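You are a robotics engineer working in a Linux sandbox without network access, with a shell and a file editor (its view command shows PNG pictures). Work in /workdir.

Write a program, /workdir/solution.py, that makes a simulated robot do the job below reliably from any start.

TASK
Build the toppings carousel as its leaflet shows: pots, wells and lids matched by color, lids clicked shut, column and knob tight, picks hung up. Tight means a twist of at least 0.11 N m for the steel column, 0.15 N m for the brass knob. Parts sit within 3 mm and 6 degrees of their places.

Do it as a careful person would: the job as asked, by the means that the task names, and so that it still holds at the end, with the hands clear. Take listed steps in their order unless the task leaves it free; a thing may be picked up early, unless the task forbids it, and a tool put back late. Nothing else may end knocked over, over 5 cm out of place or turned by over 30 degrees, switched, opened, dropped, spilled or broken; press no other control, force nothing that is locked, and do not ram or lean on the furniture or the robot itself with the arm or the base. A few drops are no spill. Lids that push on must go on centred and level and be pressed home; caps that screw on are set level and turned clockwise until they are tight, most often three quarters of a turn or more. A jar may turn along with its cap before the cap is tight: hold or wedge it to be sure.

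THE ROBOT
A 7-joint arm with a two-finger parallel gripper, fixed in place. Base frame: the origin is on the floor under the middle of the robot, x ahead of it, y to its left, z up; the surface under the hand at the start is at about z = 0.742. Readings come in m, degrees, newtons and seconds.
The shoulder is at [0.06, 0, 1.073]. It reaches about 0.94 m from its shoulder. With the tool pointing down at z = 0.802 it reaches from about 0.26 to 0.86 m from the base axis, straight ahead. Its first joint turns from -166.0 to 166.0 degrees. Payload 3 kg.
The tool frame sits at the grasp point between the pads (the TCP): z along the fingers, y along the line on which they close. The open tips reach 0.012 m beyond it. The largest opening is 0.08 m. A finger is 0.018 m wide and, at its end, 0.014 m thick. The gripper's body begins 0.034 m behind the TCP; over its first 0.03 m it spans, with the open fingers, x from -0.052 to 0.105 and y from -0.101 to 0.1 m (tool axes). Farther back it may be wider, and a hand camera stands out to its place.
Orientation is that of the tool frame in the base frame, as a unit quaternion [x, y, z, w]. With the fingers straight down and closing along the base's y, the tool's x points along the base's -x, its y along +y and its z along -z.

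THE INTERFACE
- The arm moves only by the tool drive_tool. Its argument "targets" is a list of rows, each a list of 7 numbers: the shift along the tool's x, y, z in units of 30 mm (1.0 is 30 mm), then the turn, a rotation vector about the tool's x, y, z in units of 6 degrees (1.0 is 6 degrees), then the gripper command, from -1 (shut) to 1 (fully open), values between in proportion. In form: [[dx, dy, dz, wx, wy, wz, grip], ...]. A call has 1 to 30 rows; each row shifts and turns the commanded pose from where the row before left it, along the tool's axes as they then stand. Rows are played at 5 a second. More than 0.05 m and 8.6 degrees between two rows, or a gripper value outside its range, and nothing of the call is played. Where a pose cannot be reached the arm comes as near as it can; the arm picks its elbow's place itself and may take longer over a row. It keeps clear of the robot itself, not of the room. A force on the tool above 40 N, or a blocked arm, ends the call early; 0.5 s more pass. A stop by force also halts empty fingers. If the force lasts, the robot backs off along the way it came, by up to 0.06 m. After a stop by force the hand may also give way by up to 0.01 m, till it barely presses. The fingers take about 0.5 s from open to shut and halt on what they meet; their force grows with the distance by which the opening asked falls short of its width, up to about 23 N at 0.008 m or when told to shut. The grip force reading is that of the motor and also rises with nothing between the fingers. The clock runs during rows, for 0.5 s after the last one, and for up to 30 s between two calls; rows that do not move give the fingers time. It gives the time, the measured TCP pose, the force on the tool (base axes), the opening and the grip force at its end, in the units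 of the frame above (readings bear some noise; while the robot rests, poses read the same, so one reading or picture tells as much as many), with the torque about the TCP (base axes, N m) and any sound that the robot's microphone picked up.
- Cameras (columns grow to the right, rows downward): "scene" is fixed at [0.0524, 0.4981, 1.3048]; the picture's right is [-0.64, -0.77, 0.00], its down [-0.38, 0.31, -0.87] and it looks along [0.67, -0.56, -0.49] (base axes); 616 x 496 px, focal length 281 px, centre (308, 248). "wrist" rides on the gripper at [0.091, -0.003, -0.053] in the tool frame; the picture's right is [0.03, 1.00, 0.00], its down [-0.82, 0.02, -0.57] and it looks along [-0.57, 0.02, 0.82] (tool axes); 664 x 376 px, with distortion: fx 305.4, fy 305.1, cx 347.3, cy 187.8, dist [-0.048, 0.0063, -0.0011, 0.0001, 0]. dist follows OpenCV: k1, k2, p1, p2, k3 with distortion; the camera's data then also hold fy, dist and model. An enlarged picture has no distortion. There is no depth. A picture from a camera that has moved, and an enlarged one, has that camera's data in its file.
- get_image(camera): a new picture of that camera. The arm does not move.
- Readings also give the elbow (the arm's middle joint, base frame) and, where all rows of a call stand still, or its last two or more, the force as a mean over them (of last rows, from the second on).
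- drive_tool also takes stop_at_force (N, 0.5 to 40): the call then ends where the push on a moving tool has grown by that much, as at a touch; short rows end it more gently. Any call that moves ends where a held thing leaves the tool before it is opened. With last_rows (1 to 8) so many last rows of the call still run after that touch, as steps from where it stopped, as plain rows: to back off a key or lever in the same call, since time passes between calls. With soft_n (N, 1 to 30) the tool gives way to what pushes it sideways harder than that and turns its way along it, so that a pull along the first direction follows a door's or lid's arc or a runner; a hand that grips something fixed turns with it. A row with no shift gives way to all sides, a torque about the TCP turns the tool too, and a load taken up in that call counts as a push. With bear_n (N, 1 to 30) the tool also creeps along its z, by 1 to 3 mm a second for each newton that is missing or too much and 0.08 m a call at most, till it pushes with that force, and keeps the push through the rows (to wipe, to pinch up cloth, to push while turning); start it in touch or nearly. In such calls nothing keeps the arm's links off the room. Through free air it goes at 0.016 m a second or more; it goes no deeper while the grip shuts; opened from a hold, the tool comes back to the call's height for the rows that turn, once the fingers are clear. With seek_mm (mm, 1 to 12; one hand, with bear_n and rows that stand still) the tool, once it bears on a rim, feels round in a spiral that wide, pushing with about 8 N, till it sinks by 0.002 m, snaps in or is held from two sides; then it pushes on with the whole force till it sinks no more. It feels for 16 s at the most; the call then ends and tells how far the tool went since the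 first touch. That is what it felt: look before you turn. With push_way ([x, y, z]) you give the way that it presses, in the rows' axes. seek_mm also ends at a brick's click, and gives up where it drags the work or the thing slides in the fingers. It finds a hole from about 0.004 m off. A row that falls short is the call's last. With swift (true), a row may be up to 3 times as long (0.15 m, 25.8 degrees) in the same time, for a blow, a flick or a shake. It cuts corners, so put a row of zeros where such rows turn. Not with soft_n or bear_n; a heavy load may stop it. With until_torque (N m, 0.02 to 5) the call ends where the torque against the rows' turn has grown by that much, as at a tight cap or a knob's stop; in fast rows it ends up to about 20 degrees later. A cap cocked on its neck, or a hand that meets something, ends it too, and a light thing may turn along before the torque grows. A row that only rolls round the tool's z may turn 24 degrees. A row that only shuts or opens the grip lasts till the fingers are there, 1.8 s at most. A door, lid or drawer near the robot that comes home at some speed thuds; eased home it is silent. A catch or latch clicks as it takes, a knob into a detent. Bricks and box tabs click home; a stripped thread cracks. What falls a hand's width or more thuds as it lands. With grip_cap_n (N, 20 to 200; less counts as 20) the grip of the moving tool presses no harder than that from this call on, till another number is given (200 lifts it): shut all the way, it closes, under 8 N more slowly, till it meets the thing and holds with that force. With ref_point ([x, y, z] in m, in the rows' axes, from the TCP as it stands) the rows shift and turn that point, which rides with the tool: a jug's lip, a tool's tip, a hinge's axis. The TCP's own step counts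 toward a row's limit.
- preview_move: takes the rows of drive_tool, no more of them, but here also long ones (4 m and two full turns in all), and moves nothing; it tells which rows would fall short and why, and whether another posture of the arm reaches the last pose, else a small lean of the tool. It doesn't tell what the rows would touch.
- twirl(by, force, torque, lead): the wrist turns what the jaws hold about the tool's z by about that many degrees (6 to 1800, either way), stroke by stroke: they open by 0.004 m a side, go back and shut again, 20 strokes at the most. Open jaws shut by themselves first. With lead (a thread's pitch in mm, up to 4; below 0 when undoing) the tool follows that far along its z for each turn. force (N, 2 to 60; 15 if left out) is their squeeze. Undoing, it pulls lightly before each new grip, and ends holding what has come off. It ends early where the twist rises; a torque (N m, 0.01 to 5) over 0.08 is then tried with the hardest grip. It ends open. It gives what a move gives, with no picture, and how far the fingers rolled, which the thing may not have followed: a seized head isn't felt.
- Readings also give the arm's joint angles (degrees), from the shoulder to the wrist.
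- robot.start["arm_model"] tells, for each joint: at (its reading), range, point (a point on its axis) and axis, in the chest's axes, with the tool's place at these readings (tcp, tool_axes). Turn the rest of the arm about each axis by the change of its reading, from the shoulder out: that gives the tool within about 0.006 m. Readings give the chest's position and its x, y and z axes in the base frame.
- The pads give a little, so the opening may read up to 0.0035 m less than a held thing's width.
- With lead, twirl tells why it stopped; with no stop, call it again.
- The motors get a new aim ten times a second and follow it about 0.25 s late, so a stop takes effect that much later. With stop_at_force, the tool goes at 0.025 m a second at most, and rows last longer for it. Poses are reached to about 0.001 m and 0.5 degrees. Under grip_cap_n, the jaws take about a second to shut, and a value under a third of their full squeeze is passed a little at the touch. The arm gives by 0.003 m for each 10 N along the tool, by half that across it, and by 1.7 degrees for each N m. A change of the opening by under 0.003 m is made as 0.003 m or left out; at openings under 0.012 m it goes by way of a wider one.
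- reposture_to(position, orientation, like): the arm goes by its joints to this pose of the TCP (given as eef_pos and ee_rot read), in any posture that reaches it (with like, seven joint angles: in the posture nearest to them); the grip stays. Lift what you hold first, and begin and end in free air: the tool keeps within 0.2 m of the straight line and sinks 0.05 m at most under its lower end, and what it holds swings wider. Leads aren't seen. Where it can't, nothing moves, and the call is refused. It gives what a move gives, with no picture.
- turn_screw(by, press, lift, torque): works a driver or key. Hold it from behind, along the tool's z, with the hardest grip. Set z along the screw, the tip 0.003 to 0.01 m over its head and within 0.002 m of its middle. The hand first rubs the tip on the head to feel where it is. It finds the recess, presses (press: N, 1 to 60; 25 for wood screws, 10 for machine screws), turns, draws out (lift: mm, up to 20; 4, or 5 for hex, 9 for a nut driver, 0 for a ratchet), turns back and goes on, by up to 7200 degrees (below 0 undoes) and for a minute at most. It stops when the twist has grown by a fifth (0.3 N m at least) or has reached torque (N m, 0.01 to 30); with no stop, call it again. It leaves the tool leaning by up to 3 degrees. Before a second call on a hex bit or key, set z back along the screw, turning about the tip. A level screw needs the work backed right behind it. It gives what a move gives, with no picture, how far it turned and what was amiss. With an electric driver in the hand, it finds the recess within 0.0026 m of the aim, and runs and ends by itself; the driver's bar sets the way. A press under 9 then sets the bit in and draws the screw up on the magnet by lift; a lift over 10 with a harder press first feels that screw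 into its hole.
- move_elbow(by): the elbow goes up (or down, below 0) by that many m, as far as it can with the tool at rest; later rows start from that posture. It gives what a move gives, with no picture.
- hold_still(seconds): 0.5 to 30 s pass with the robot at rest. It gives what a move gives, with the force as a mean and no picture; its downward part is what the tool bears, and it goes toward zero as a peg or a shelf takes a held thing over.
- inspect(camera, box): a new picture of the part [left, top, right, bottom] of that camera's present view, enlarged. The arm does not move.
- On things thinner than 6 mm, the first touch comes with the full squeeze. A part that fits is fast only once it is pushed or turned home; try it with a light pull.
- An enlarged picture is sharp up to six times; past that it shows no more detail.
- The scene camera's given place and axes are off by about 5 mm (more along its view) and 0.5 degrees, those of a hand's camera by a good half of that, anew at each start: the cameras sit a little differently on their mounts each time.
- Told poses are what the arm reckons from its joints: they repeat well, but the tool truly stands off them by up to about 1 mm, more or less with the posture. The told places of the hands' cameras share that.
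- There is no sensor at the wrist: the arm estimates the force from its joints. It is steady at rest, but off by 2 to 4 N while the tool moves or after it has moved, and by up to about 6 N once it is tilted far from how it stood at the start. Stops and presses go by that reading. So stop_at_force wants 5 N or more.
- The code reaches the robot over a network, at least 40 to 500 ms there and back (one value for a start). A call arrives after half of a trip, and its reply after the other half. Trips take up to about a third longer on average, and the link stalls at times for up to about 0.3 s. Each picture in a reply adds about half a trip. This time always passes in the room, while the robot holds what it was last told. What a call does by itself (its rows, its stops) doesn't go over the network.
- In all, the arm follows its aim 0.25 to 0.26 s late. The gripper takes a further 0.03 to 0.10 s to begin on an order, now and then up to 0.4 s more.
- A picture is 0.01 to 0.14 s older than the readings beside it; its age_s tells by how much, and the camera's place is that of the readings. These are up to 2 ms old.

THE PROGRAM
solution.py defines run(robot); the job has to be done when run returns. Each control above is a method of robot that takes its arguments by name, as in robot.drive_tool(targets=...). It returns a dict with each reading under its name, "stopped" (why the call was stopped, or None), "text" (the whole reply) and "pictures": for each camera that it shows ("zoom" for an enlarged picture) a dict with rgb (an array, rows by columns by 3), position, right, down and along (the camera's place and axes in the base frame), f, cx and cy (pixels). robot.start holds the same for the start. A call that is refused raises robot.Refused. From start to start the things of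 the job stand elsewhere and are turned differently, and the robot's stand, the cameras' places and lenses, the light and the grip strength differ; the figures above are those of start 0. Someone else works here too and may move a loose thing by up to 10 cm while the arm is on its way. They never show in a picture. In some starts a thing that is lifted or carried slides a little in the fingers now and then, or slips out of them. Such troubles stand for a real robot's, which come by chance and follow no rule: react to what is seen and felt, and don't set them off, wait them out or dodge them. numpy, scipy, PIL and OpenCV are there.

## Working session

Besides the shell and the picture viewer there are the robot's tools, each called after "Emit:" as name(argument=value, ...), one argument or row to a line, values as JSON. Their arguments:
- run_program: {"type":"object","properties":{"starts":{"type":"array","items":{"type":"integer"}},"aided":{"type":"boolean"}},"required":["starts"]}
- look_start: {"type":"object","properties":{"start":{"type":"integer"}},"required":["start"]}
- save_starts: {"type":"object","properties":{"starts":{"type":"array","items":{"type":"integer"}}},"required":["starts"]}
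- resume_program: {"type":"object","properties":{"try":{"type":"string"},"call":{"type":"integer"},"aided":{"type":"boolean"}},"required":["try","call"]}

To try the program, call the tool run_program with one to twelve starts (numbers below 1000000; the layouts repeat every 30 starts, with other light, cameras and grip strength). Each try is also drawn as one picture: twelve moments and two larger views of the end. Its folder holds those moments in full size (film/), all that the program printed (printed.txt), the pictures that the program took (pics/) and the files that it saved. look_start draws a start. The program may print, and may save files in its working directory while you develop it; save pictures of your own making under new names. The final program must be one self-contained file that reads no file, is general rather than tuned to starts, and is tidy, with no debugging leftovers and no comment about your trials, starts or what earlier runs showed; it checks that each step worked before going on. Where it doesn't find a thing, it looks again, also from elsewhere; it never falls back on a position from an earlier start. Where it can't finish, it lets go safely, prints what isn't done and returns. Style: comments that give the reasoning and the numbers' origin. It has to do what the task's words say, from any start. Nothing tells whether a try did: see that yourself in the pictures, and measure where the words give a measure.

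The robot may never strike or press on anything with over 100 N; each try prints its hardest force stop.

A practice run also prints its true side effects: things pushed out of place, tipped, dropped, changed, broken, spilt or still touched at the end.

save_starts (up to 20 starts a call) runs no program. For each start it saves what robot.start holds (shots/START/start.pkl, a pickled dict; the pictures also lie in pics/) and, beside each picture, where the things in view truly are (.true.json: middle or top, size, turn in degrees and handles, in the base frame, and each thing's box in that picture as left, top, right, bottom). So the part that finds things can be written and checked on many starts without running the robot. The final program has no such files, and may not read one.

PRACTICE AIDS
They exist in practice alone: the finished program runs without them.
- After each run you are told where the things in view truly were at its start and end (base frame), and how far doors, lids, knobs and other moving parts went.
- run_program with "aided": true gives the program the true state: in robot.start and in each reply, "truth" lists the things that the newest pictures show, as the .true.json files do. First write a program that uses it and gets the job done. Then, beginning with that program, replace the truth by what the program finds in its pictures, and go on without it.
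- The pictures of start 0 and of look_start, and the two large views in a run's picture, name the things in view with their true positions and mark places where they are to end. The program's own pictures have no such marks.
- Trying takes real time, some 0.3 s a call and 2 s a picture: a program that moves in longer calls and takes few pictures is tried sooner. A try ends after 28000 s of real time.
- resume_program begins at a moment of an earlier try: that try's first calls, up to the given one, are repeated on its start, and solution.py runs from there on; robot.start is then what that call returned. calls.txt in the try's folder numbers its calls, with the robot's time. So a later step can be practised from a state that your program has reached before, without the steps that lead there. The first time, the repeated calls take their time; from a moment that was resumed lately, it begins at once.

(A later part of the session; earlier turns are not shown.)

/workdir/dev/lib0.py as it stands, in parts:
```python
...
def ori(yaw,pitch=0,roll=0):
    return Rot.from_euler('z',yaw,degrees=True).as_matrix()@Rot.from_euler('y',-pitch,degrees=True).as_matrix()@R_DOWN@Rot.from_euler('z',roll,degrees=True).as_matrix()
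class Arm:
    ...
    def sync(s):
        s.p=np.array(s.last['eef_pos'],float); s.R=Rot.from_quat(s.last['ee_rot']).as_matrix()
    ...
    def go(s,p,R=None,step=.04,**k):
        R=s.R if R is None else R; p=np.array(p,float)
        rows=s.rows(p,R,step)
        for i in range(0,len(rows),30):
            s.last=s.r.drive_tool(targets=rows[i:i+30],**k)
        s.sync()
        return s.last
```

```bash
cd /workdir && ls -R runs/003_start0; cat runs/003_start0/calls.txt; cut -c1-900 runs/003_start0/printed.txt | head -20; python3 -c "
import cv2,glob,numpy as np
f=sorted(glob.glob('runs/003_start0/pics/*.png'));print(f)
ims=[cv2.resize(cv2.imread(x),(664,377))[::-1,::-1] for x in f[-7:-1]]
cv2.imwrite('/tmp/a.png',np.vstack([np.hstack(ims[i:i+2]) for i in (0,2,4)]))"
```

```text
runs/003_start0:
calls.txt
film
film.png
pics
printed.txt
solution.py

runs/003_start0/film:
00_0s.png
01_0s.png
02_0s.png
03_5s.png
04_5s.png
05_5s.png
06_5s.png
07_5s.png
08_5s.png
09_6s.png
10_6s.png
11_6s.png

runs/003_start0/pics:
000_scene.json
000_scene.png
000_wrist.json
000_wrist.png
002_wrist.json
002_wrist.png
003_zoom.json
003_zoom.png
004_zoom.json
004_zoom.png
005_zoom.json
005_zoom.png
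006_zoom.json
006_zoom.png
007_zoom.json
007_zoom.png
010_zoom.json
010_zoom.png
1 1.6 s drive_tool
2 1.8 s get_image
3 2.0 s inspect
4 2.2 s inspect
5 2.5 s inspect
6 2.7 s inspect
7 3.0 s inspect
8 5.1 s drive_tool
9 5.2 s inspect
10 5.5 s preview_move
dict_keys(['stopped', 'text', 'time_s', 'eef_pos', 'ee_rot', 'wrist_force', 'torque', 'width', 'gripper_force', 'joint angles', 'elbow', 'chest position', 'chest axes', 'truth', 'pictures', 'arm_model']) ['Refused', 'start']
[{'name': 'carousel base', 'centre': [0.535, 0.091, 0.775], 'size': [0.11, 0.11, 0.067], 'yaw': -80.0, 'tilt': 0, 'foot_top_z': [0.742, 0.808]}, {'name': 'brass ring', 'centre': [0.693, -0.206, 0.747], 'size': [0.038, 0.038, 0.011], 'yaw': 169.0, 'tilt': 0, 'foot_top_z': [0.742, 0.753]}, {'name': 'bamboo turntable', 'centre': [0.786, 0.208, 0.757], 'size': [0.169, 0.17, 0.03], 'yaw': -78.0, 'tilt': 0, 'foot_top_z': [0.742, 0.772]}, {'name': 'pick hanger', 'centre': [0.503, -0.038, 0.749], 'size': [0.059, 0.059, 0.015], 'yaw': 35.0, 'tilt': 0, 'foot_top_z': [0.742, 0.757]}, {'name': 'red topping pot', 'centre': [0.409, 0.214, 0.765], 'size': [0.042, 0.042, 0.047], 'yaw': -74.0, 'tilt': 0, 'foot_top_z': [0.742, 0.789]}, {'name': 'blue topping pot', 'centre': [0.638, 0.37, 0.765], 'size': [0.042, 0.042, 0.047], 'yaw': 112.0, 'tilt': 0, 'foot_top_z': [0.742, 0.789]}, {'name': 'green topping 
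time_s: 1.6
eef_pos: [0.6601, 0.0802, 1.0296]
ee_rot: [-0.002, 0.977, 0.001, 0.214]
wrist_force: [0.0, 1.6, -1.4]
torque: [-0.25, 0.11, 0.0]
width: 0.08
gripper_force: 0.0
joint angles: [10.1, 3.7, -2.5, 129.2, -7.5, 22.8, 13.8]
elbow: [0.1618, 0.014, 1.3832]
joints allow a turn about the tool's z of: [100.0, -220.0]
chest position: [0.0002, -0.0, 1.073]
chest axes: [[1.0, 0.0, -0.0002], [0.0, 1.0, 0.0], [0.0002, 0.0, 1.0]] dict_keys(['stopped', 'text', 'time_s', 'eef_pos', 'ee_rot', 'wrist_force', 'torque', 'width', 'gripper_force', 'joint angles', 'elbow', "joints allow a turn about the tool's z of", 'chest position', 'chest axes', 'truth', 'pictures']) dict_keys([]) 0.78102707862854
taken 1.2831363677978516
1.21 times; it has an f, cx and cy of its own {'position': array([0.5555, 0.076 , 1.0404]), 'right': array([-0.0292,  0.9996, -0.0056]), 'down': array([0.4995, 0.0194, 0.8661]), 'along': array([ 0.8658,  0.0225, -0.4998]), 'f': 369.5, 'cx': 354.5, 'cy': 236.1, 'age_s': 0.045, 'rgb': (377, 664, 3)} 1.704402208328247
2.39 times; it has an f, cx and cy of its own {'position': array([0.5554, 0.076 , 1.0404]), 'right': array([-0.0292,  0.9996, -0.0056]), 'down': array([0.4992, 0.0194, 0.8663]), 'along': array([ 0.866 ,  0.0225, -0.4995]), 'f': 730.7, 'cx': 623.1, 'cy': 467.1, 'age_s': 0.041, 'rgb': (377, 664, 3)} 2.1076273918151855
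2.41 times; it has an f, cx and cy of its own {'position': array([0.5554, 0.0761, 1.0404]), 'right': array([-0.0293,  0.9996, -0.0056]), 'down': array([0.499 , 0.0194, 0.8663]), 'along': array([ 0.8661,  0.0226, -0.4993]), 'f': 736.6, 'cx': 125.4, 'cy': 467.8, 'age_s': 0.047, 'rgb': (377, 664, 3)} 2.529618978500366
2.44 times; it has an f, cx and cy of its own {'position': array([0.5554, 0.0761, 1.0405]), 'right': array([-0.0293,  0.9996, -0.0056]), 'down': array([0.499 , 0.0194, 0.8664]), 'along': array([ 0.8661,  0.0226, -0.4993]), 'f': 745.6, 'cx': 625.9, 'cy': 169.4, 'age_s': 0.043, 'rgb': (377, 664, 3)} 2.9493460655212402
2.46 times; it has an f, cx and cy of its own {'position': array([0.5554, 0.0761, 1.0405]), 'right': array([-0.0293,  0.9996, -0.0055]), 'down': array([0.499 , 0.0194, 0.8664]), 'along': array([ 0.8661,  0.0226, -0.4993]), 'f': 750.9, 'cx': 123.9, 'cy': 169.6, 'age_s': 0.025, 'rgb': (377, 664, 3)} 3.362764835357666
['runs/003_start0/pics/000_scene.png', 'runs/003_start0/pics/000_wrist.png', 'runs/003_start0/pics/002_wrist.png', 'runs/003_start0/pics/003_zoom.png', 'runs/003_start0/pics/004_zoom.png', 'runs/003_start0/pics/005_zoom.png', 'runs/003_start0/pics/006_zoom.png', 'runs/003_start0/pics/007_zoom.png', 'runs/003_start0/pics/010_zoom.png']
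```

View /tmp/a.png

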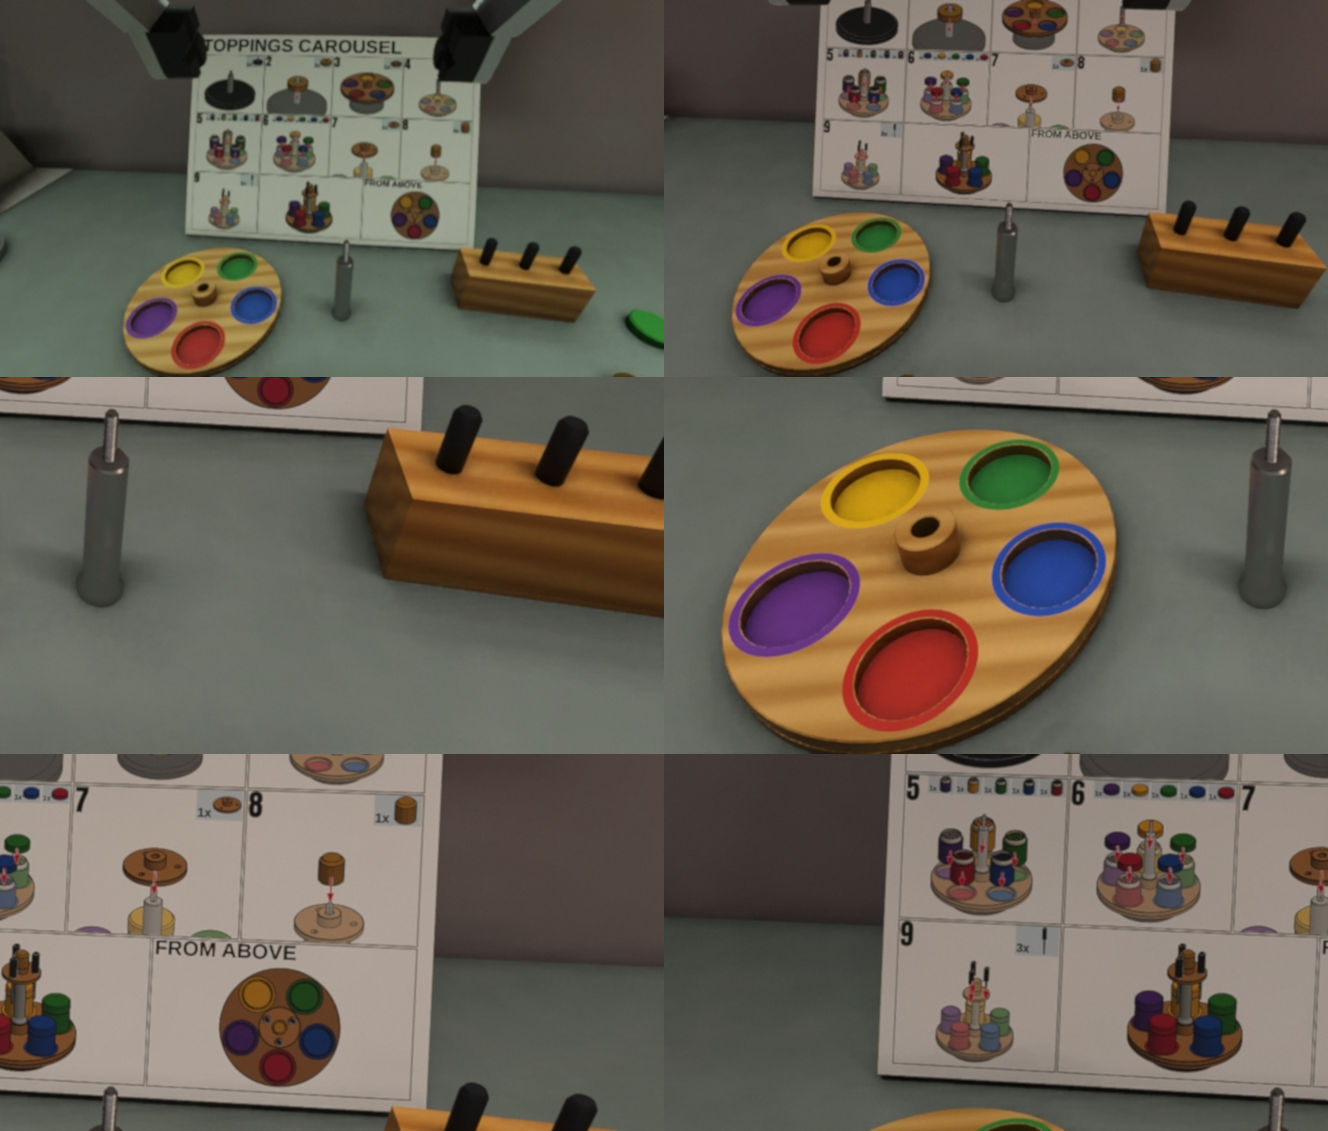

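```bash
cd /workdir && cat >> dev/lib0.py <<'E'
def project(c,P):
    P=np.atleast_2d(P)-c['position']
    z=P@c['along']; x=P@c['right']/z; y=P@c['down']/z
    if 'dist' in c:
        k1,k2,p1,p2,k3=c['dist']; r2=x*x+y*y; g=1+k1*r2+k2*r2*r2+k3*r2**3
        x,y=x*g+2*p1*x*y+p2*(r2+2*x*x), y*g+p1*(r2+2*y*y)+2*p2*x*y
    return np.c_[c['cx']+c['f']*x,c['cy']+c.get('fy',c['f'])*y]
class Eye:
    def __init__(s,arm):
        s.a=arm; c=arm.r.start['pictures']['wrist']; s.c0={k:v for k,v in c.items() if k!='rgb'}
        s.t=arm.R.T@(c['position']-arm.p); s.ax={k:arm.R.T@c[k] for k in('right','down','along')}
    def cam(s):
        c=dict(s.c0); c['position']=s.a.p+s.a.R@s.t
        for k in s.ax: c[k]=s.a.R@s.ax[k]
        return c
    def zoom(s,P,rad):
        c=s.cam(); u,v=project(c,P)[0]; h=rad*c['f']/((P-c['position'])@c['along'])
        return s.a.r.inspect(camera='wrist',box=[int(u-h),int(v-h),int(u+h),int(v+h)])['pictures']['zoom']
    def view(s,P,R,dist):
        return s.a.go(np.array(P)-R@(s.t+dist*s.ax['along']),R)
E
cat dev/lib0.py > solution.py; cat >> solution.py <<'E'
def run(robot):
    a=Arm(robot); e=Eye(a); out={}
    T={t['name']:np.array(t['centre']) for t in robot.start['truth']}
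    r=a.go([.72,.06,1.05],ori(0,38))
    out['L']=robot.get_image(camera='wrist')['pictures']['wrist']
    for i in range(3):
      for j in range(3):
        out[f'L{i}{j}']=robot.inspect(camera='wrist',box=[140+j*130,60+i*80,280+j*130,150+i*80])['pictures']['zoom']
    a.go([.5,.06,1.03],ori(0,0))
    for n,rad in (('carousel base',.06),('pick hanger',.035),('brass ring',.025),('red pot lid',.03),('fruit pick',.05),('steel column',.06),('brass knob',.02),('bamboo turntable',.085),('blue topping pot',.035)):
        P=T[n]; yaw=np.degrees(np.arctan2(P[1],P[0]-.06))
        for k,(pitch,d) in enumerate(((-25,.24),(0,.24),(35,.28))):
            if pitch==35 and P[0]<.6: R=ori(yaw+(-70 if P[1]>0 else 70),pitch)
            else: R=ori(yaw,pitch)
            Q=P+[0,0,.05 if pitch==35 else 0]
            r=e.view(Q,R,d); print(n,k,r['stopped'],r['eef_pos'],r['joint angles'])
            out[n+str(k)]=e.zoom(P,rad)
        a.go(a.p*[1,1,0]+[0,0,1.0],ori(yaw,0))
    pickle.dump(out,open('out.pkl','wb'))
E
```

```text
(no output)
```

Emit:
run_program(
  starts=[0],
  aided=true,
)

```text
start 0: the program ran to its end; ended at 85 s after 75 calls; force stops 0; side effects: none; picture: runs/004_start0/film.png
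truly, at the start (base frame, m): carousel base middle [0.535, 0.091, 0.775], turned -80.0 degrees; brass ring middle [0.693, -0.206, 0.747], turned 169.0 degrees; bamboo turntable middle [0.786, 0.208, 0.757], turned -78.0 degrees; pick hanger middle [0.503, -0.038, 0.749], turned 35.0 degrees; red topping pot middle [0.409, 0.214, 0.765], turned -74.0 degrees; blue topping pot middle [0.638, 0.37, 0.765], turned 112.0 degrees; green topping pot middle [0.561, 0.254, 0.765], turned -139.0 degrees; yellow topping pot middle [0.393, 0.277, 0.765], turned -166.0 degrees; purple topping pot middle [0.651, 0.219, 0.765], turned 62.0 degrees; fruit pick middle [0.805, -0.147, 0.788], turned -136.0 degrees; fruit pick middle [0.799, -0.189, 0.788], turned 127.0 degrees; steel column middle [0.782, 0.054, 0.794], turned 98.0 degrees; brass knob middle [0.685, 0.126, 0.753], turned 54.0 degrees; red pot lid middle [0.668, -0.088, 0.748], turned 44.0 degrees; blue pot lid middle [0.589, -0.173, 0.748], turned 33.0 degrees; green pot lid middle [0.762, -0.285, 0.748], turned 107.0 degrees
truly, at the end (base frame, m): carousel base middle [0.535, 0.091, 0.775], turned -80.0 degrees; brass ring middle [0.693, -0.206, 0.747], turned 169.0 degrees; bamboo turntable middle [0.786, 0.208, 0.757], turned -78.0 degrees; pick hanger middle [0.503, -0.038, 0.749], turned 35.0 degrees; red topping pot middle [0.409, 0.214, 0.765], turned -74.0 degrees; blue topping pot middle [0.638, 0.37, 0.765], turned 112.0 degrees; green topping pot middle [0.561, 0.254, 0.765], turned -139.0 degrees; yellow topping pot middle [0.393, 0.277, 0.765], turned -166.0 degrees; purple topping pot middle [0.651, 0.219, 0.765], turned 62.0 degrees; steel column middle [0.782, 0.054, 0.794], turned 98.0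 degrees; brass knob middle [0.685, 0.126, 0.753], turned 54.0 degrees; red pot lid middle [0.668, -0.088, 0.748], turned 44.0 degrees; blue pot lid middle [0.589, -0.173, 0.748], turned 33.0 degrees; green pot lid middle [0.762, -0.285, 0.748], turned 107.0 degrees; yellow pot lid middle [0.487, -0.265, 0.748], turned 176.0 degrees; purple pot lid middle [0.624, -0.041, 0.748], turned -79.0 degrees
carousel base 0 None [0.5529, 0.0937, 0.9242] [10.5, 17.3, 0.2, 115.7, 0.2, 72.1, -0.2]
carousel base 1 None [0.4875, 0.0816, 0.9174] [10.5, -3.8, 0.3, 149.2, 0.1, 34.6, 0.1]
carousel base 2 None [0.4522, 0.2264, 0.9272] [-50.7, -48.9, 94.3, 142.6, 20.9, 43.7, 84.6]
pick hanger 0 None [0.5179, -0.0399, 0.8982] [-39.6, 16.8, 35.4, 125.4, -9.6, 66.6, 8.0]
pick hanger 1 None [0.4555, -0.0344, 0.8919] [-40.6, -6.9, 37.2, 156.6, 8.9, 29.1, -6.7]
pick hanger 2 None [0.4373, -0.1817, 0.902] [-38.9, 1.0, 2.9, 146.4, 46.4, 50.5, -137.2]
brass ring 0 None [0.7097, -0.2111, 0.8971] [-30.9, 56.3, 23.1, 57.9, -17.0, 94.0, 7.6]
brass ring 1 None [0.6478, -0.1916, 0.8888] [-44.9, 28.7, 28.4, 111.5, -18.6, 44.4, 11.9]
brass ring 2 None [0.5418, -0.159, 0.9003] [-8.1, 10.5, -12.3, 154.6, -8.8, -20.0, 7.3]
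red pot lid 0 None [0.6843, -0.0907, 0.8976] [-18.6, 42.2, 13.7, 80.6, -8.1, 83.7, 4.7]
red pot lid 1 None [0.6206, -0.0812, 0.8904] [-23.2, 18.5, 14.9, 124.1, -7.7, 37.8, 5.3]
red pot lid 2 None [0.5113, -0.0659, 0.9013] [10.8, 5.2, -21.0, 163.6, -7.0, -23.4, 5.6]
fruit pick 0 None [0.7623, -0.1711, 0.9491] [-16.4, 66.6, 9.3, 28.3, -7.9, 105.7, 1.2]
fruit pick 1 None [0.7518, -0.1779, 0.9309] [-24.2, 38.3, 12.5, 84.5, -9.0, 58.4, 4.8]
fruit pick 2 None [0.6452, -0.1505, 0.9404] [-15.6, 14.7, -2.2, 136.6, -18.7, -6.8, 16.4]
steel column 0 None [0.7764, 0.0265, 0.9505] [-2.5, 67.3, 16.7, 27.6, -14.5, 107.9, 3.4]
steel column 1 None [0.7345, 0.0497, 0.9372] [-10.3, 31.4, 16.9, 95.7, -10.6, 54.8, 6.2]
steel column 2 None [0.624, 0.0406, 0.9466] [7.7, 9.3, -8.8, 143.6, -26.7, -9.2, 22.9]
brass knob 0 None [0.7028, 0.1272, 0.9021] [-4.8, 48.7, 24.0, 71.3, -16.3, 88.8, 8.4]
brass knob 1 None [0.6381, 0.1172, 0.8952] [-15.3, 23.2, 27.5, 118.2, -15.9, 42.0, 10.8]
brass knob 2 None [0.5293, 0.0945, 0.9068] [25.5, 6.2, -15.8, 159.9, -6.9, -20.9, 6.2]
bamboo turntable 0 None [0.7568, 0.192, 0.9215] [18.7, 65.7, -9.4, 34.2, 8.0, 101.3, -1.6]
bamboo turntable 1 None [0.7404, 0.194, 0.8996] [24.6, 39.0, -10.7, 88.0, 8.1, 53.6, -4.5]
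bamboo turntable 2 None [0.6337, 0.1631, 0.9099] [12.2, 18.2, 7.0, 137.8, 17.0, -11.3, -15.7]
blue topping pot 0 None [0.6527, 0.3794, 0.9135] [36.6, 62.4, -9.4, 41.4, 7.4, 101.4, -2.2]
blue topping pot 1 None [0.5981, 0.3433, 0.9073] [44.3, 27.1, -12.8, 107.0, 8.3, 46.6, -5.4]
blue topping pot 2 None [0.5048, 0.2836, 0.9192] [20.1, 9.3, 15.9, 151.0, 15.2, -15.4, -13.8]
```

```bash
cd /workdir && python3 -c "
import cv2,glob,numpy as np,pickle
o=pickle.load(open('runs/004_start0/out.pkl','rb'))
cv2.imwrite('/tmp/a.png',np.vstack([np.hstack([o[f'L{i}{j}']['rgb'] for j in range(3)]) for i in range(3)])[::-1,::-1,::-1])
N=['carousel base','pick hanger','brass ring','red pot lid','fruit pick','steel column','brass knob','bamboo turntable','blue topping pot']
cv2.imwrite('/tmp/b.png',np.hstack([np.vstack([o[n+str(k)]['rgb'][::-1,::-1][:,132:532] for k in range(3)]) for n in N[:5]])[:,:,::-1])
cv2.imwrite('/tmp/c.png',np.hstack([np.vstack([o[n+str(k)]['rgb'][::-1,::-1][:,132:532] for k in range(3)]) for n in N[5:]])[:,:,::-1])
"
```

```text
(no output)
```

View /tmp/a.png

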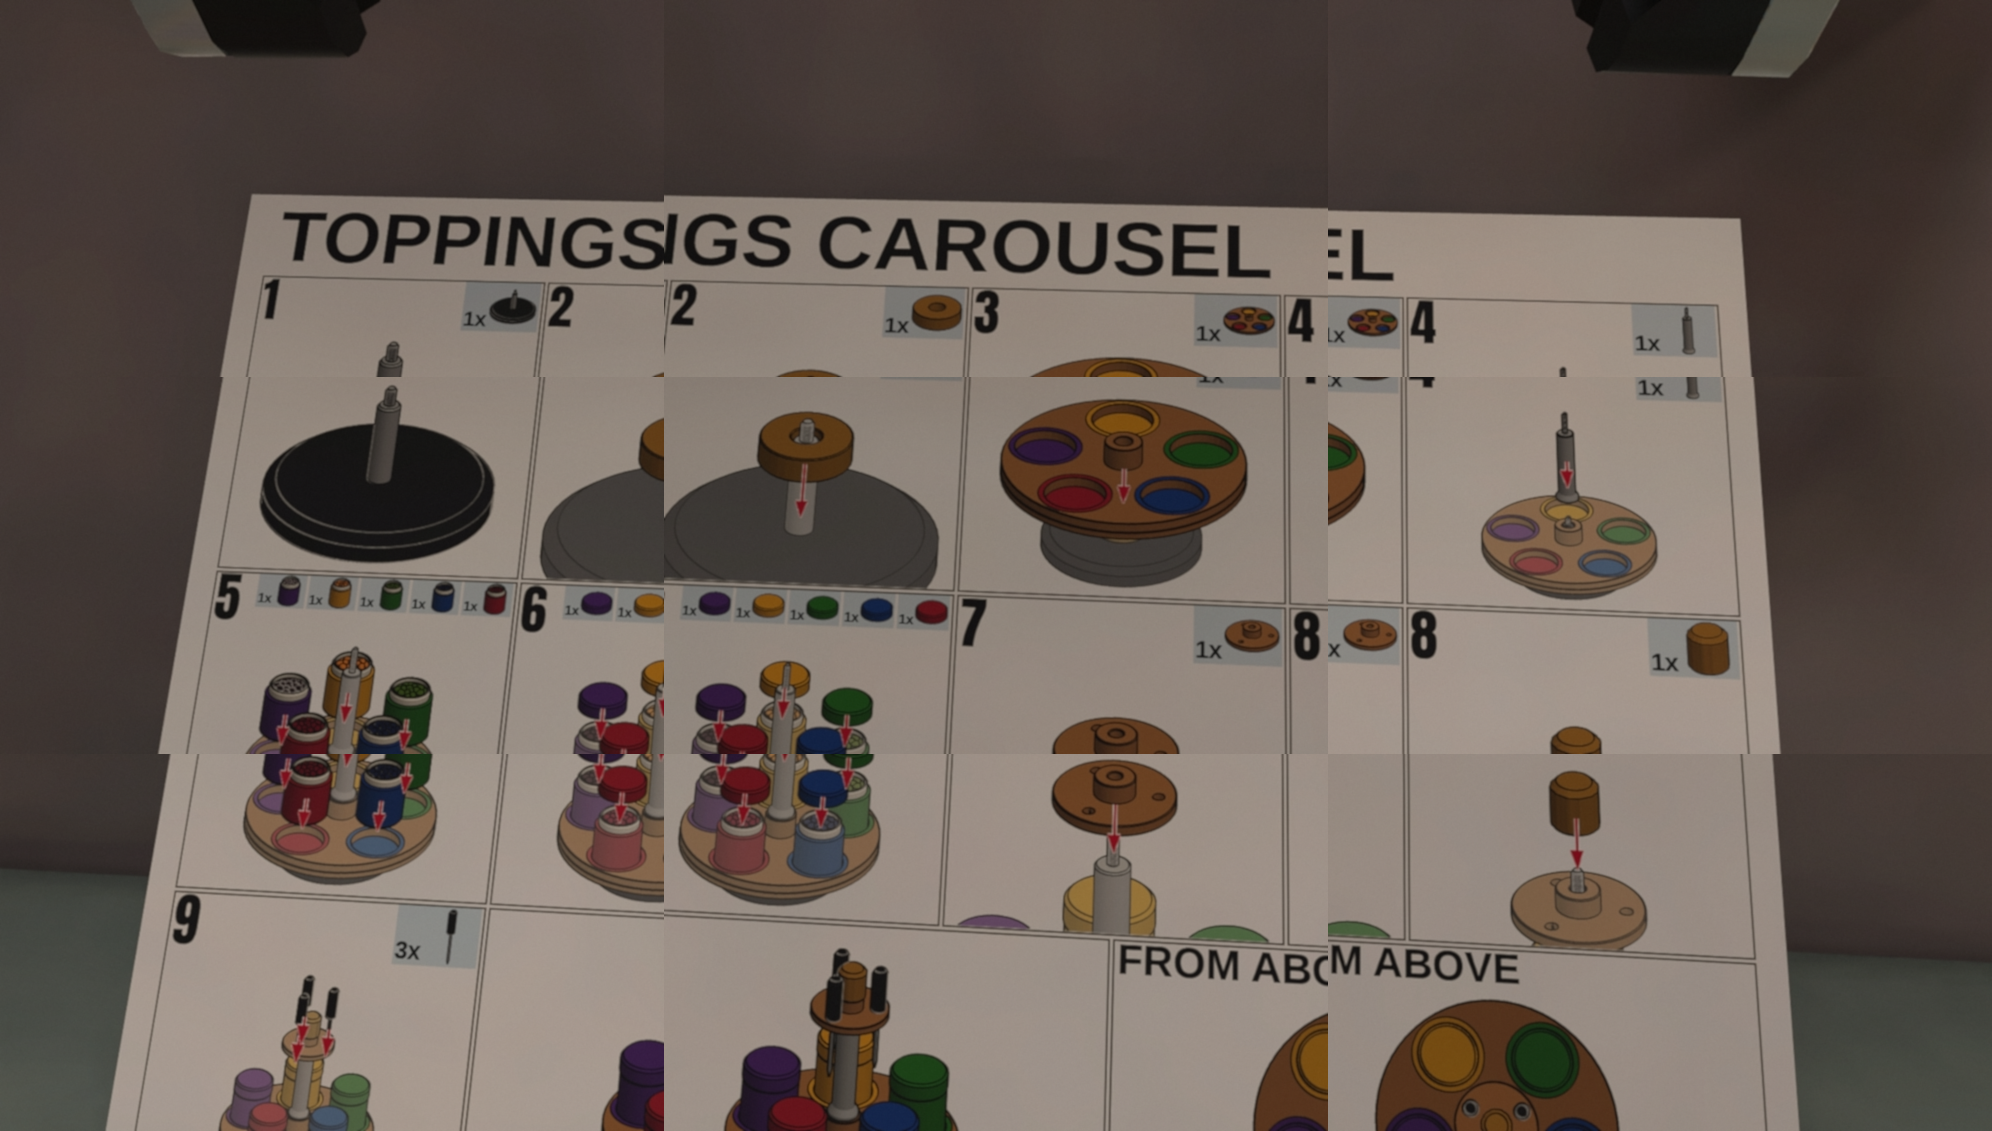

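View /tmp/b.png

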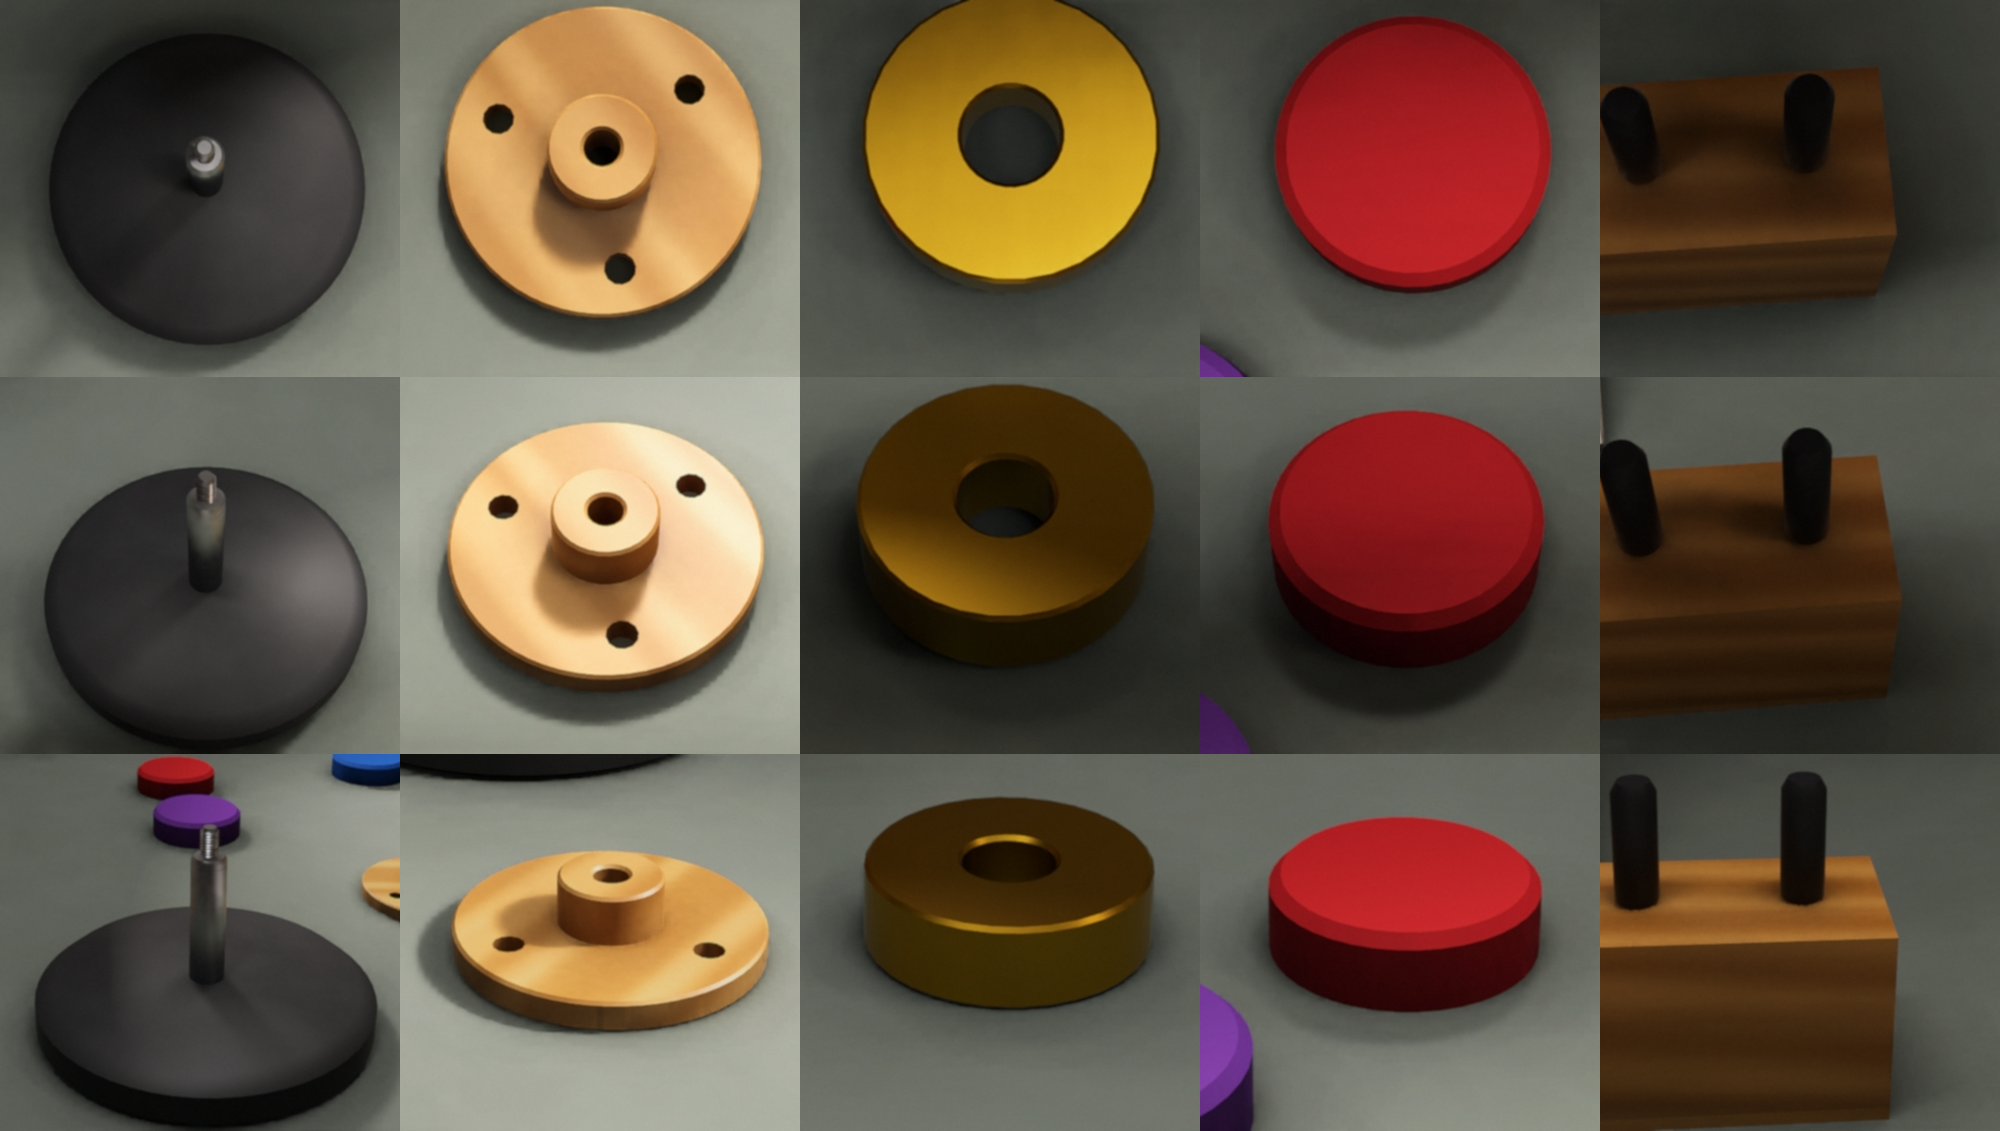

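View /tmp/c.png

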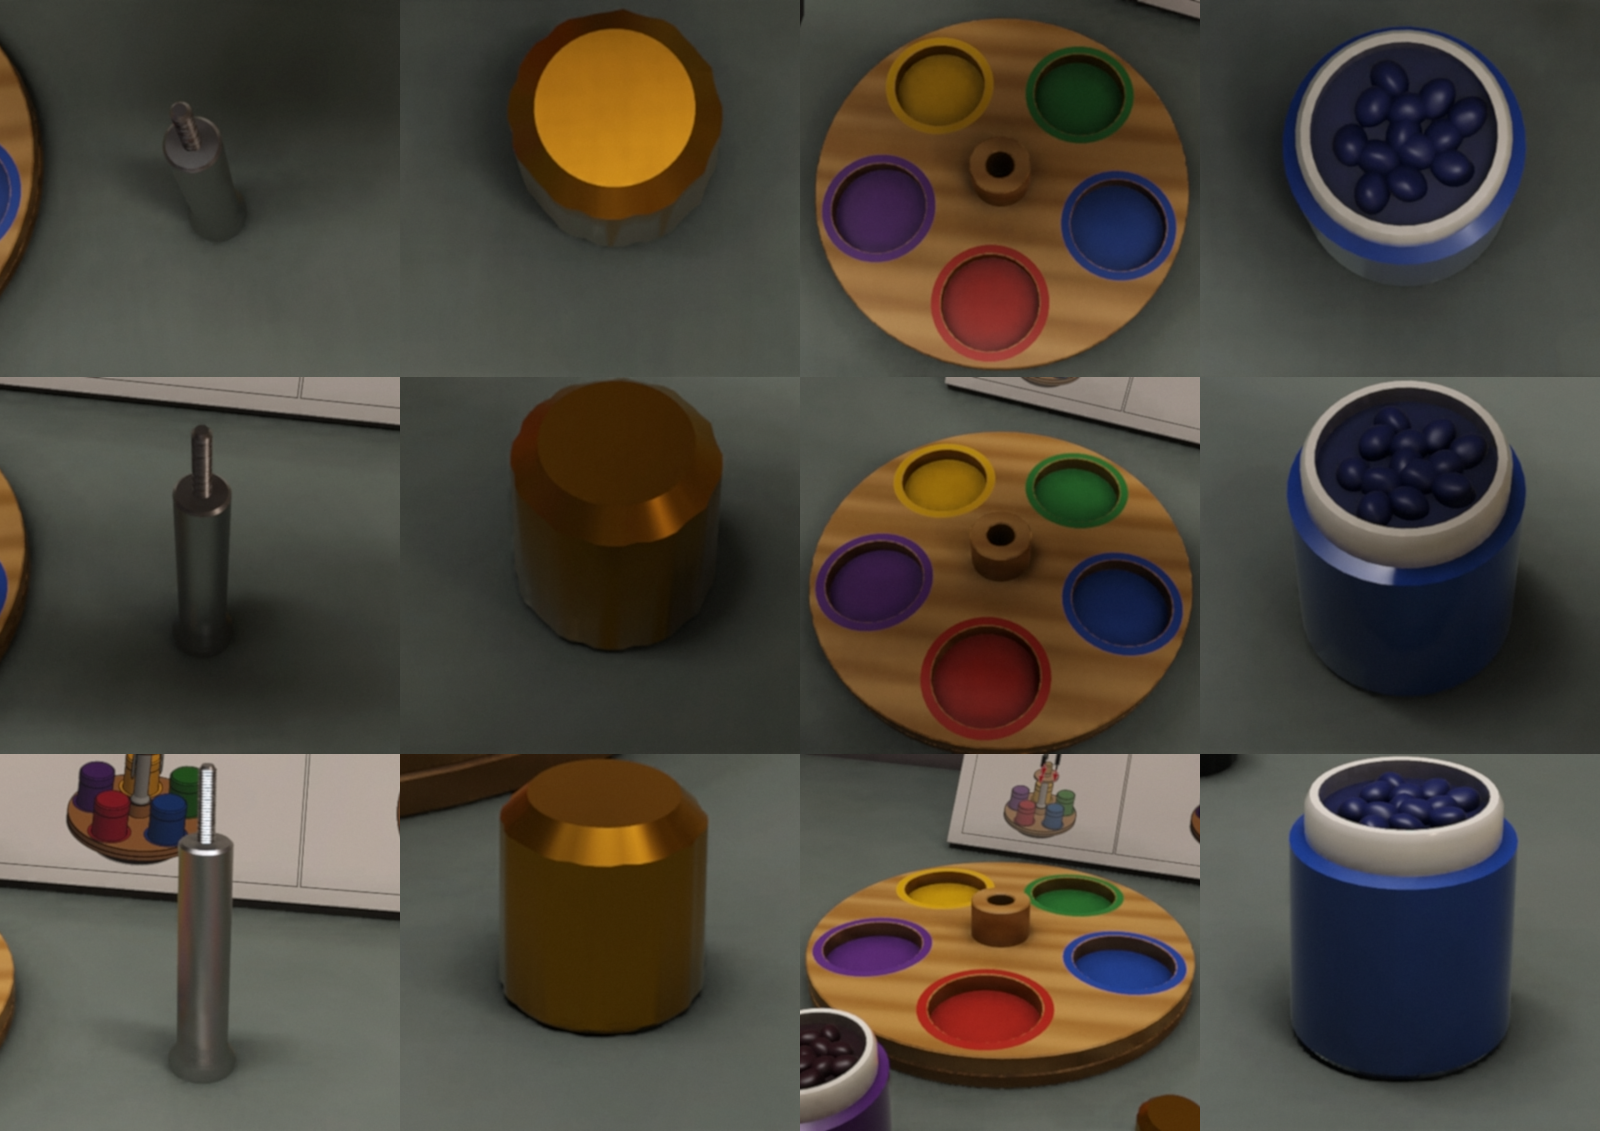

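```bash
cd /workdir && cat dev/lib0.py > solution.py; cat >> solution.py <<'E'
def run(robot):
    a=Arm(robot); e=Eye(a); out={}
    sc={k:v for k,v in robot.start['pictures']['scene'].items()}
    P=np.array([.48,.12,1.25]); d=P-sc['position']; az=np.degrees(np.arctan2(d[1],d[0]))
    for k,(yaw,g) in enumerate(((az,1),(az+90,1),(az+180,0))):
        a.grip=g
        r=a.go(P,ori(yaw,0)); r=a.go(P,ori(yaw,0)); print(r['eef_pos'],r['joint angles'],r["joints allow a turn about the tool's z of"],r['width'])
        u,v=project(sc,P+[0,0,.07])[0]
        out[f'h{k}']=robot.inspect(camera='scene',box=[int(u-75),int(v-60),int(u+75),int(v+60)])['pictures']['zoom']
        out[f'h{k}']['pose']=(a.p,a.R)
    a.grip=1
    a.go([.5,.06,1.03],ori(0,0))
    Z=[0,0,0,0,0,0,1]
    def show(n,r): print(n,r['time_s'],r['eef_pos'],r['ee_rot'],r['wrist_force'],r['torque'],r['width'],r['gripper_force'],r['stopped'])
    show('arr',a.last)
    for i in range(3): show('zero',robot.drive_tool(targets=[Z]))
    show('hold',robot.hold_still(seconds=1))
    for i in range(6): show('x+.2',robot.drive_tool(targets=[[-.2/30,0,0,0,0,0,1]]))
    for i in range(6): show('y+.2',robot.drive_tool(targets=[[0,.2/30,0,0,0,0,1]]))
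    for i in range(4): show('y-.5',robot.drive_tool(targets=[[0,-.5/30,0,0,0,0,1]]))
    for i in range(3): show('z-10',robot.drive_tool(targets=[[0,0,1/3,0,0,0,1]]))
    a.last=robot.hold_still(seconds=.5); a.sync()
    T={t['name']:np.array(t['centre']) for t in robot.start['truth']}
    for n,rad,views in (('pick hanger',.035,[(-85,0,.2),(0,0,.2),(0,0,.35),(0,-30,.2),(90,0,.2),(180,0,.2),(180,-25,.25),(90,25,.25)]),
                        ('carousel base',.065,[(-80,0,.24),(0,0,.24),(0,-30,.24),(100,0,.24),(190,0,.24),(190,-25,.25),(100,25,.25)])):
        P=T[n]
        for k,(yaw,pitch,d) in enumerate(views):
            R=ori(yaw,pitch)
            r=e.view(P,R,d); print(n,k,r['stopped'],np.round((a.p-(P-R@(e.t+d*e.ax['along'])))*1000,1),np.round(Rot.from_matrix(R.T@a.R).as_rotvec(degrees=True),2),r['joint angles'])
            out[n+str(k)]=e.zoom(P,rad); out[n+str(k)]['pose']=(a.p,a.R)
        a.go([.5,.06,1.03],ori(0,0))
    out['start']=robot.start
    pickle.dump(out,open('out.pkl','wb'))
E
```

```text
(no output)
```

Emit:
run_program(
  starts=[0],
  aided=true,
)

```text
start 0: the program ran to its end; ended at 87 s after 66 calls; force stops 0; side effects: none; picture: runs/005_start0/film.png
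truly, at the start (base frame, m): carousel base middle [0.535, 0.091, 0.775], turned -80.0 degrees; brass ring middle [0.693, -0.206, 0.747], turned 169.0 degrees; bamboo turntable middle [0.786, 0.208, 0.757], turned -78.0 degrees; pick hanger middle [0.503, -0.038, 0.749], turned 35.0 degrees; red topping pot middle [0.409, 0.214, 0.765], turned -74.0 degrees; blue topping pot middle [0.638, 0.37, 0.765], turned 112.0 degrees; green topping pot middle [0.561, 0.254, 0.765], turned -139.0 degrees; yellow topping pot middle [0.393, 0.277, 0.765], turned -166.0 degrees; purple topping pot middle [0.651, 0.219, 0.765], turned 62.0 degrees; fruit pick middle [0.805, -0.147, 0.788], turned -136.0 degrees; fruit pick middle [0.799, -0.189, 0.788], turned 127.0 degrees; steel column middle [0.782, 0.054, 0.794], turned 98.0 degrees; brass knob middle [0.685, 0.126, 0.753], turned 54.0 degrees; red pot lid middle [0.668, -0.088, 0.748], turned 44.0 degrees; blue pot lid middle [0.589, -0.173, 0.748], turned 33.0 degrees; green pot lid middle [0.762, -0.285, 0.748], turned 107.0 degrees
truly, at the end (base frame, m): carousel base middle [0.535, 0.091, 0.775], turned -80.0 degrees; brass ring middle [0.693, -0.206, 0.747], turned 169.0 degrees; bamboo turntable middle [0.786, 0.208, 0.757], turned -78.0 degrees; pick hanger middle [0.503, -0.038, 0.749], turned 35.0 degrees; red topping pot middle [0.409, 0.214, 0.765], turned -74.0 degrees; blue topping pot middle [0.638, 0.37, 0.765], turned 112.0 degrees; green topping pot middle [0.561, 0.254, 0.765], turned -139.0 degrees; yellow topping pot middle [0.393, 0.277, 0.765], turned -166.0 degrees; purple topping pot middle [0.651, 0.219, 0.765], turned 62.0 degrees; fruit pick middle [0.811, -0.105, 0.788], turned 75.0 degrees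; fruit pick middle [0.805, -0.147, 0.788], turned -136.0 degrees; fruit pick middle [0.799, -0.189, 0.788], turned 127.0 degrees; steel column middle [0.782, 0.054, 0.794], turned 98.0 degrees; brass knob middle [0.685, 0.126, 0.753], turned 54.0 degrees; red pot lid middle [0.668, -0.088, 0.748], turned 44.0 degrees; blue pot lid middle [0.589, -0.173, 0.748], turned 33.0 degrees
 0.0, -0.1] [-0.23, 0.04, 0.01] 0.08 0.0 None
y+.2 29.9 [0.5001, 0.061, 1.0294] [-0.003, 1.0, 0.003, -0.003] [-0.2, 0.1, 0.0] [-0.25, 0.02, 0.0] 0.08 0.1 None
y-.5 30.7 [0.5001, 0.061, 1.0294] [-0.003, 1.0, 0.003, -0.003] [-0.2, 0.1, 0.0] [-0.24, 0.03, 0.0] 0.08 0.0 None
y-.5 31.6 [0.5001, 0.061, 1.0294] [-0.003, 1.0, 0.003, -0.003] [-0.2, 0.1, -0.1] [-0.23, 0.05, -0.02] 0.08 0.1 None
y-.5 32.4 [0.5004, 0.0594, 1.0295] [-0.003, 1.0, 0.003, -0.003] [-0.2, 1.2, -0.3] [-0.34, 0.08, -0.03] 0.08 0.0 None
y-.5 33.3 [0.5004, 0.0594, 1.0295] [-0.003, 1.0, 0.003, -0.003] [-0.1, 1.2, -0.4] [-0.35, 0.12, -0.02] 0.08 0.1 None
z-10 34.1 [0.5006, 0.0595, 1.0201] [-0.003, 1.0, 0.003, -0.003] [1.0, 0.6, 0.8] [-0.05, 0.2, 0.11] 0.08 0.1 None
z-10 35.0 [0.5003, 0.0595, 1.0097] [-0.003, 1.0, 0.003, -0.003] [1.1, 0.6, 1.7] [-0.24, 0.22, 0.19] 0.08 0.0 None
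z-10 35.8 [0.5002, 0.0594, 0.9998] [-0.003, 1.0, 0.003, -0.003] [0.2, 1.7, 1.8] [-0.42, -0.01, 0.14] 0.08 0.0 None
pick hanger 0 None [-1.2 -0.4  0.7] [ 0.09 -0.24  0.63] [3.7, 5.9, -5.3, 149.0, 0.8, 25.3, 83.4]
pick hanger 1 None [ 0.8 -0.3 -0.9] [-0.11 -0.11 -0.23] [-4.2, 3.7, -0.9, 152.6, 0.4, 23.6, -5.9]
pick hanger 2 None [-0.2  0.7  0.5] [ 0.    0.   -0.11] [-3.9, -31.3, -3.2, 163.5, -2.2, 47.8, -5.3]
pick hanger 3 None [ 0.3 -0.7 -0.9] [-0.17  0.49  0.19] [-2.4, 24.0, -1.6, 117.6, -1.4, 68.8, -2.9]
pick hanger 4 None [-0.7 -0.9 -0.1] [ 0.49 -0.   -0.65] [-16.0, 6.7, 7.5, 148.2, -1.9, 24.6, -97.4]
pick hanger 5 None [-0.5  1.1  0.2] [-0.34 -0.11  0.23] [-23.1, 10.0, 17.7, 143.4, -7.4, 27.3, -178.8]
pick hanger 6 None [ 0.2 -0.5  0.3] [0.09 0.07 0.14] [-111.1, 23.5, 90.5, 155.3, -85.7, 13.0, -122.5]
pick hanger 7 None [ 0.7  0.4 -0.6] [-0.08 -0.24  0.02] [-99.2, 43.5, 71.1, 135.2, -26.9, 45.9, -97.6]
carousel base 0 None [0.5 0.7 0.4] [-0.01  0.16  0.1 ] [-119.5, -5.2, 136.3, 139.5, 6.3, 36.9, 92.0]
carousel base 1 None [-0.3  0.4  0.1] [-0.23 -0.11 -0.34] [-122.9, 5.2, 134.1, 149.0, -6.3, 34.7, 16.1]
carousel base 2 None [ 0.4 -0.3 -0.6] [-0.22  0.27 -0.06] [-133.4, -29.2, 137.4, 107.9, 20.8, 82.5, -6.2]
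carousel base 3 None [-0.2  0.1  0.7] [ 0.03  0.57 -0.23] [-128.8, -5.0, 134.5, 139.7, 5.0, 36.9, -98.3]
carousel base 4 None [ 0.2 -0.   0.7] [0.11 0.01 0.24] [-130.7, -12.8, 141.6, 130.4, 12.5, 40.2, -187.7]
carousel base 5 None [ 0.  -0.7 -0.2] [0.1  0.29 0.03] [-134.0, 4.7, 139.1, 157.1, -27.9, 1.4, -157.6]
carousel base 6 None [-0.1  0.8 -0.3] [-0.18 -0.01  0.07] [-135.6, -21.5, 125.9, 129.5, 49.5, 59.2, -143.5]
```

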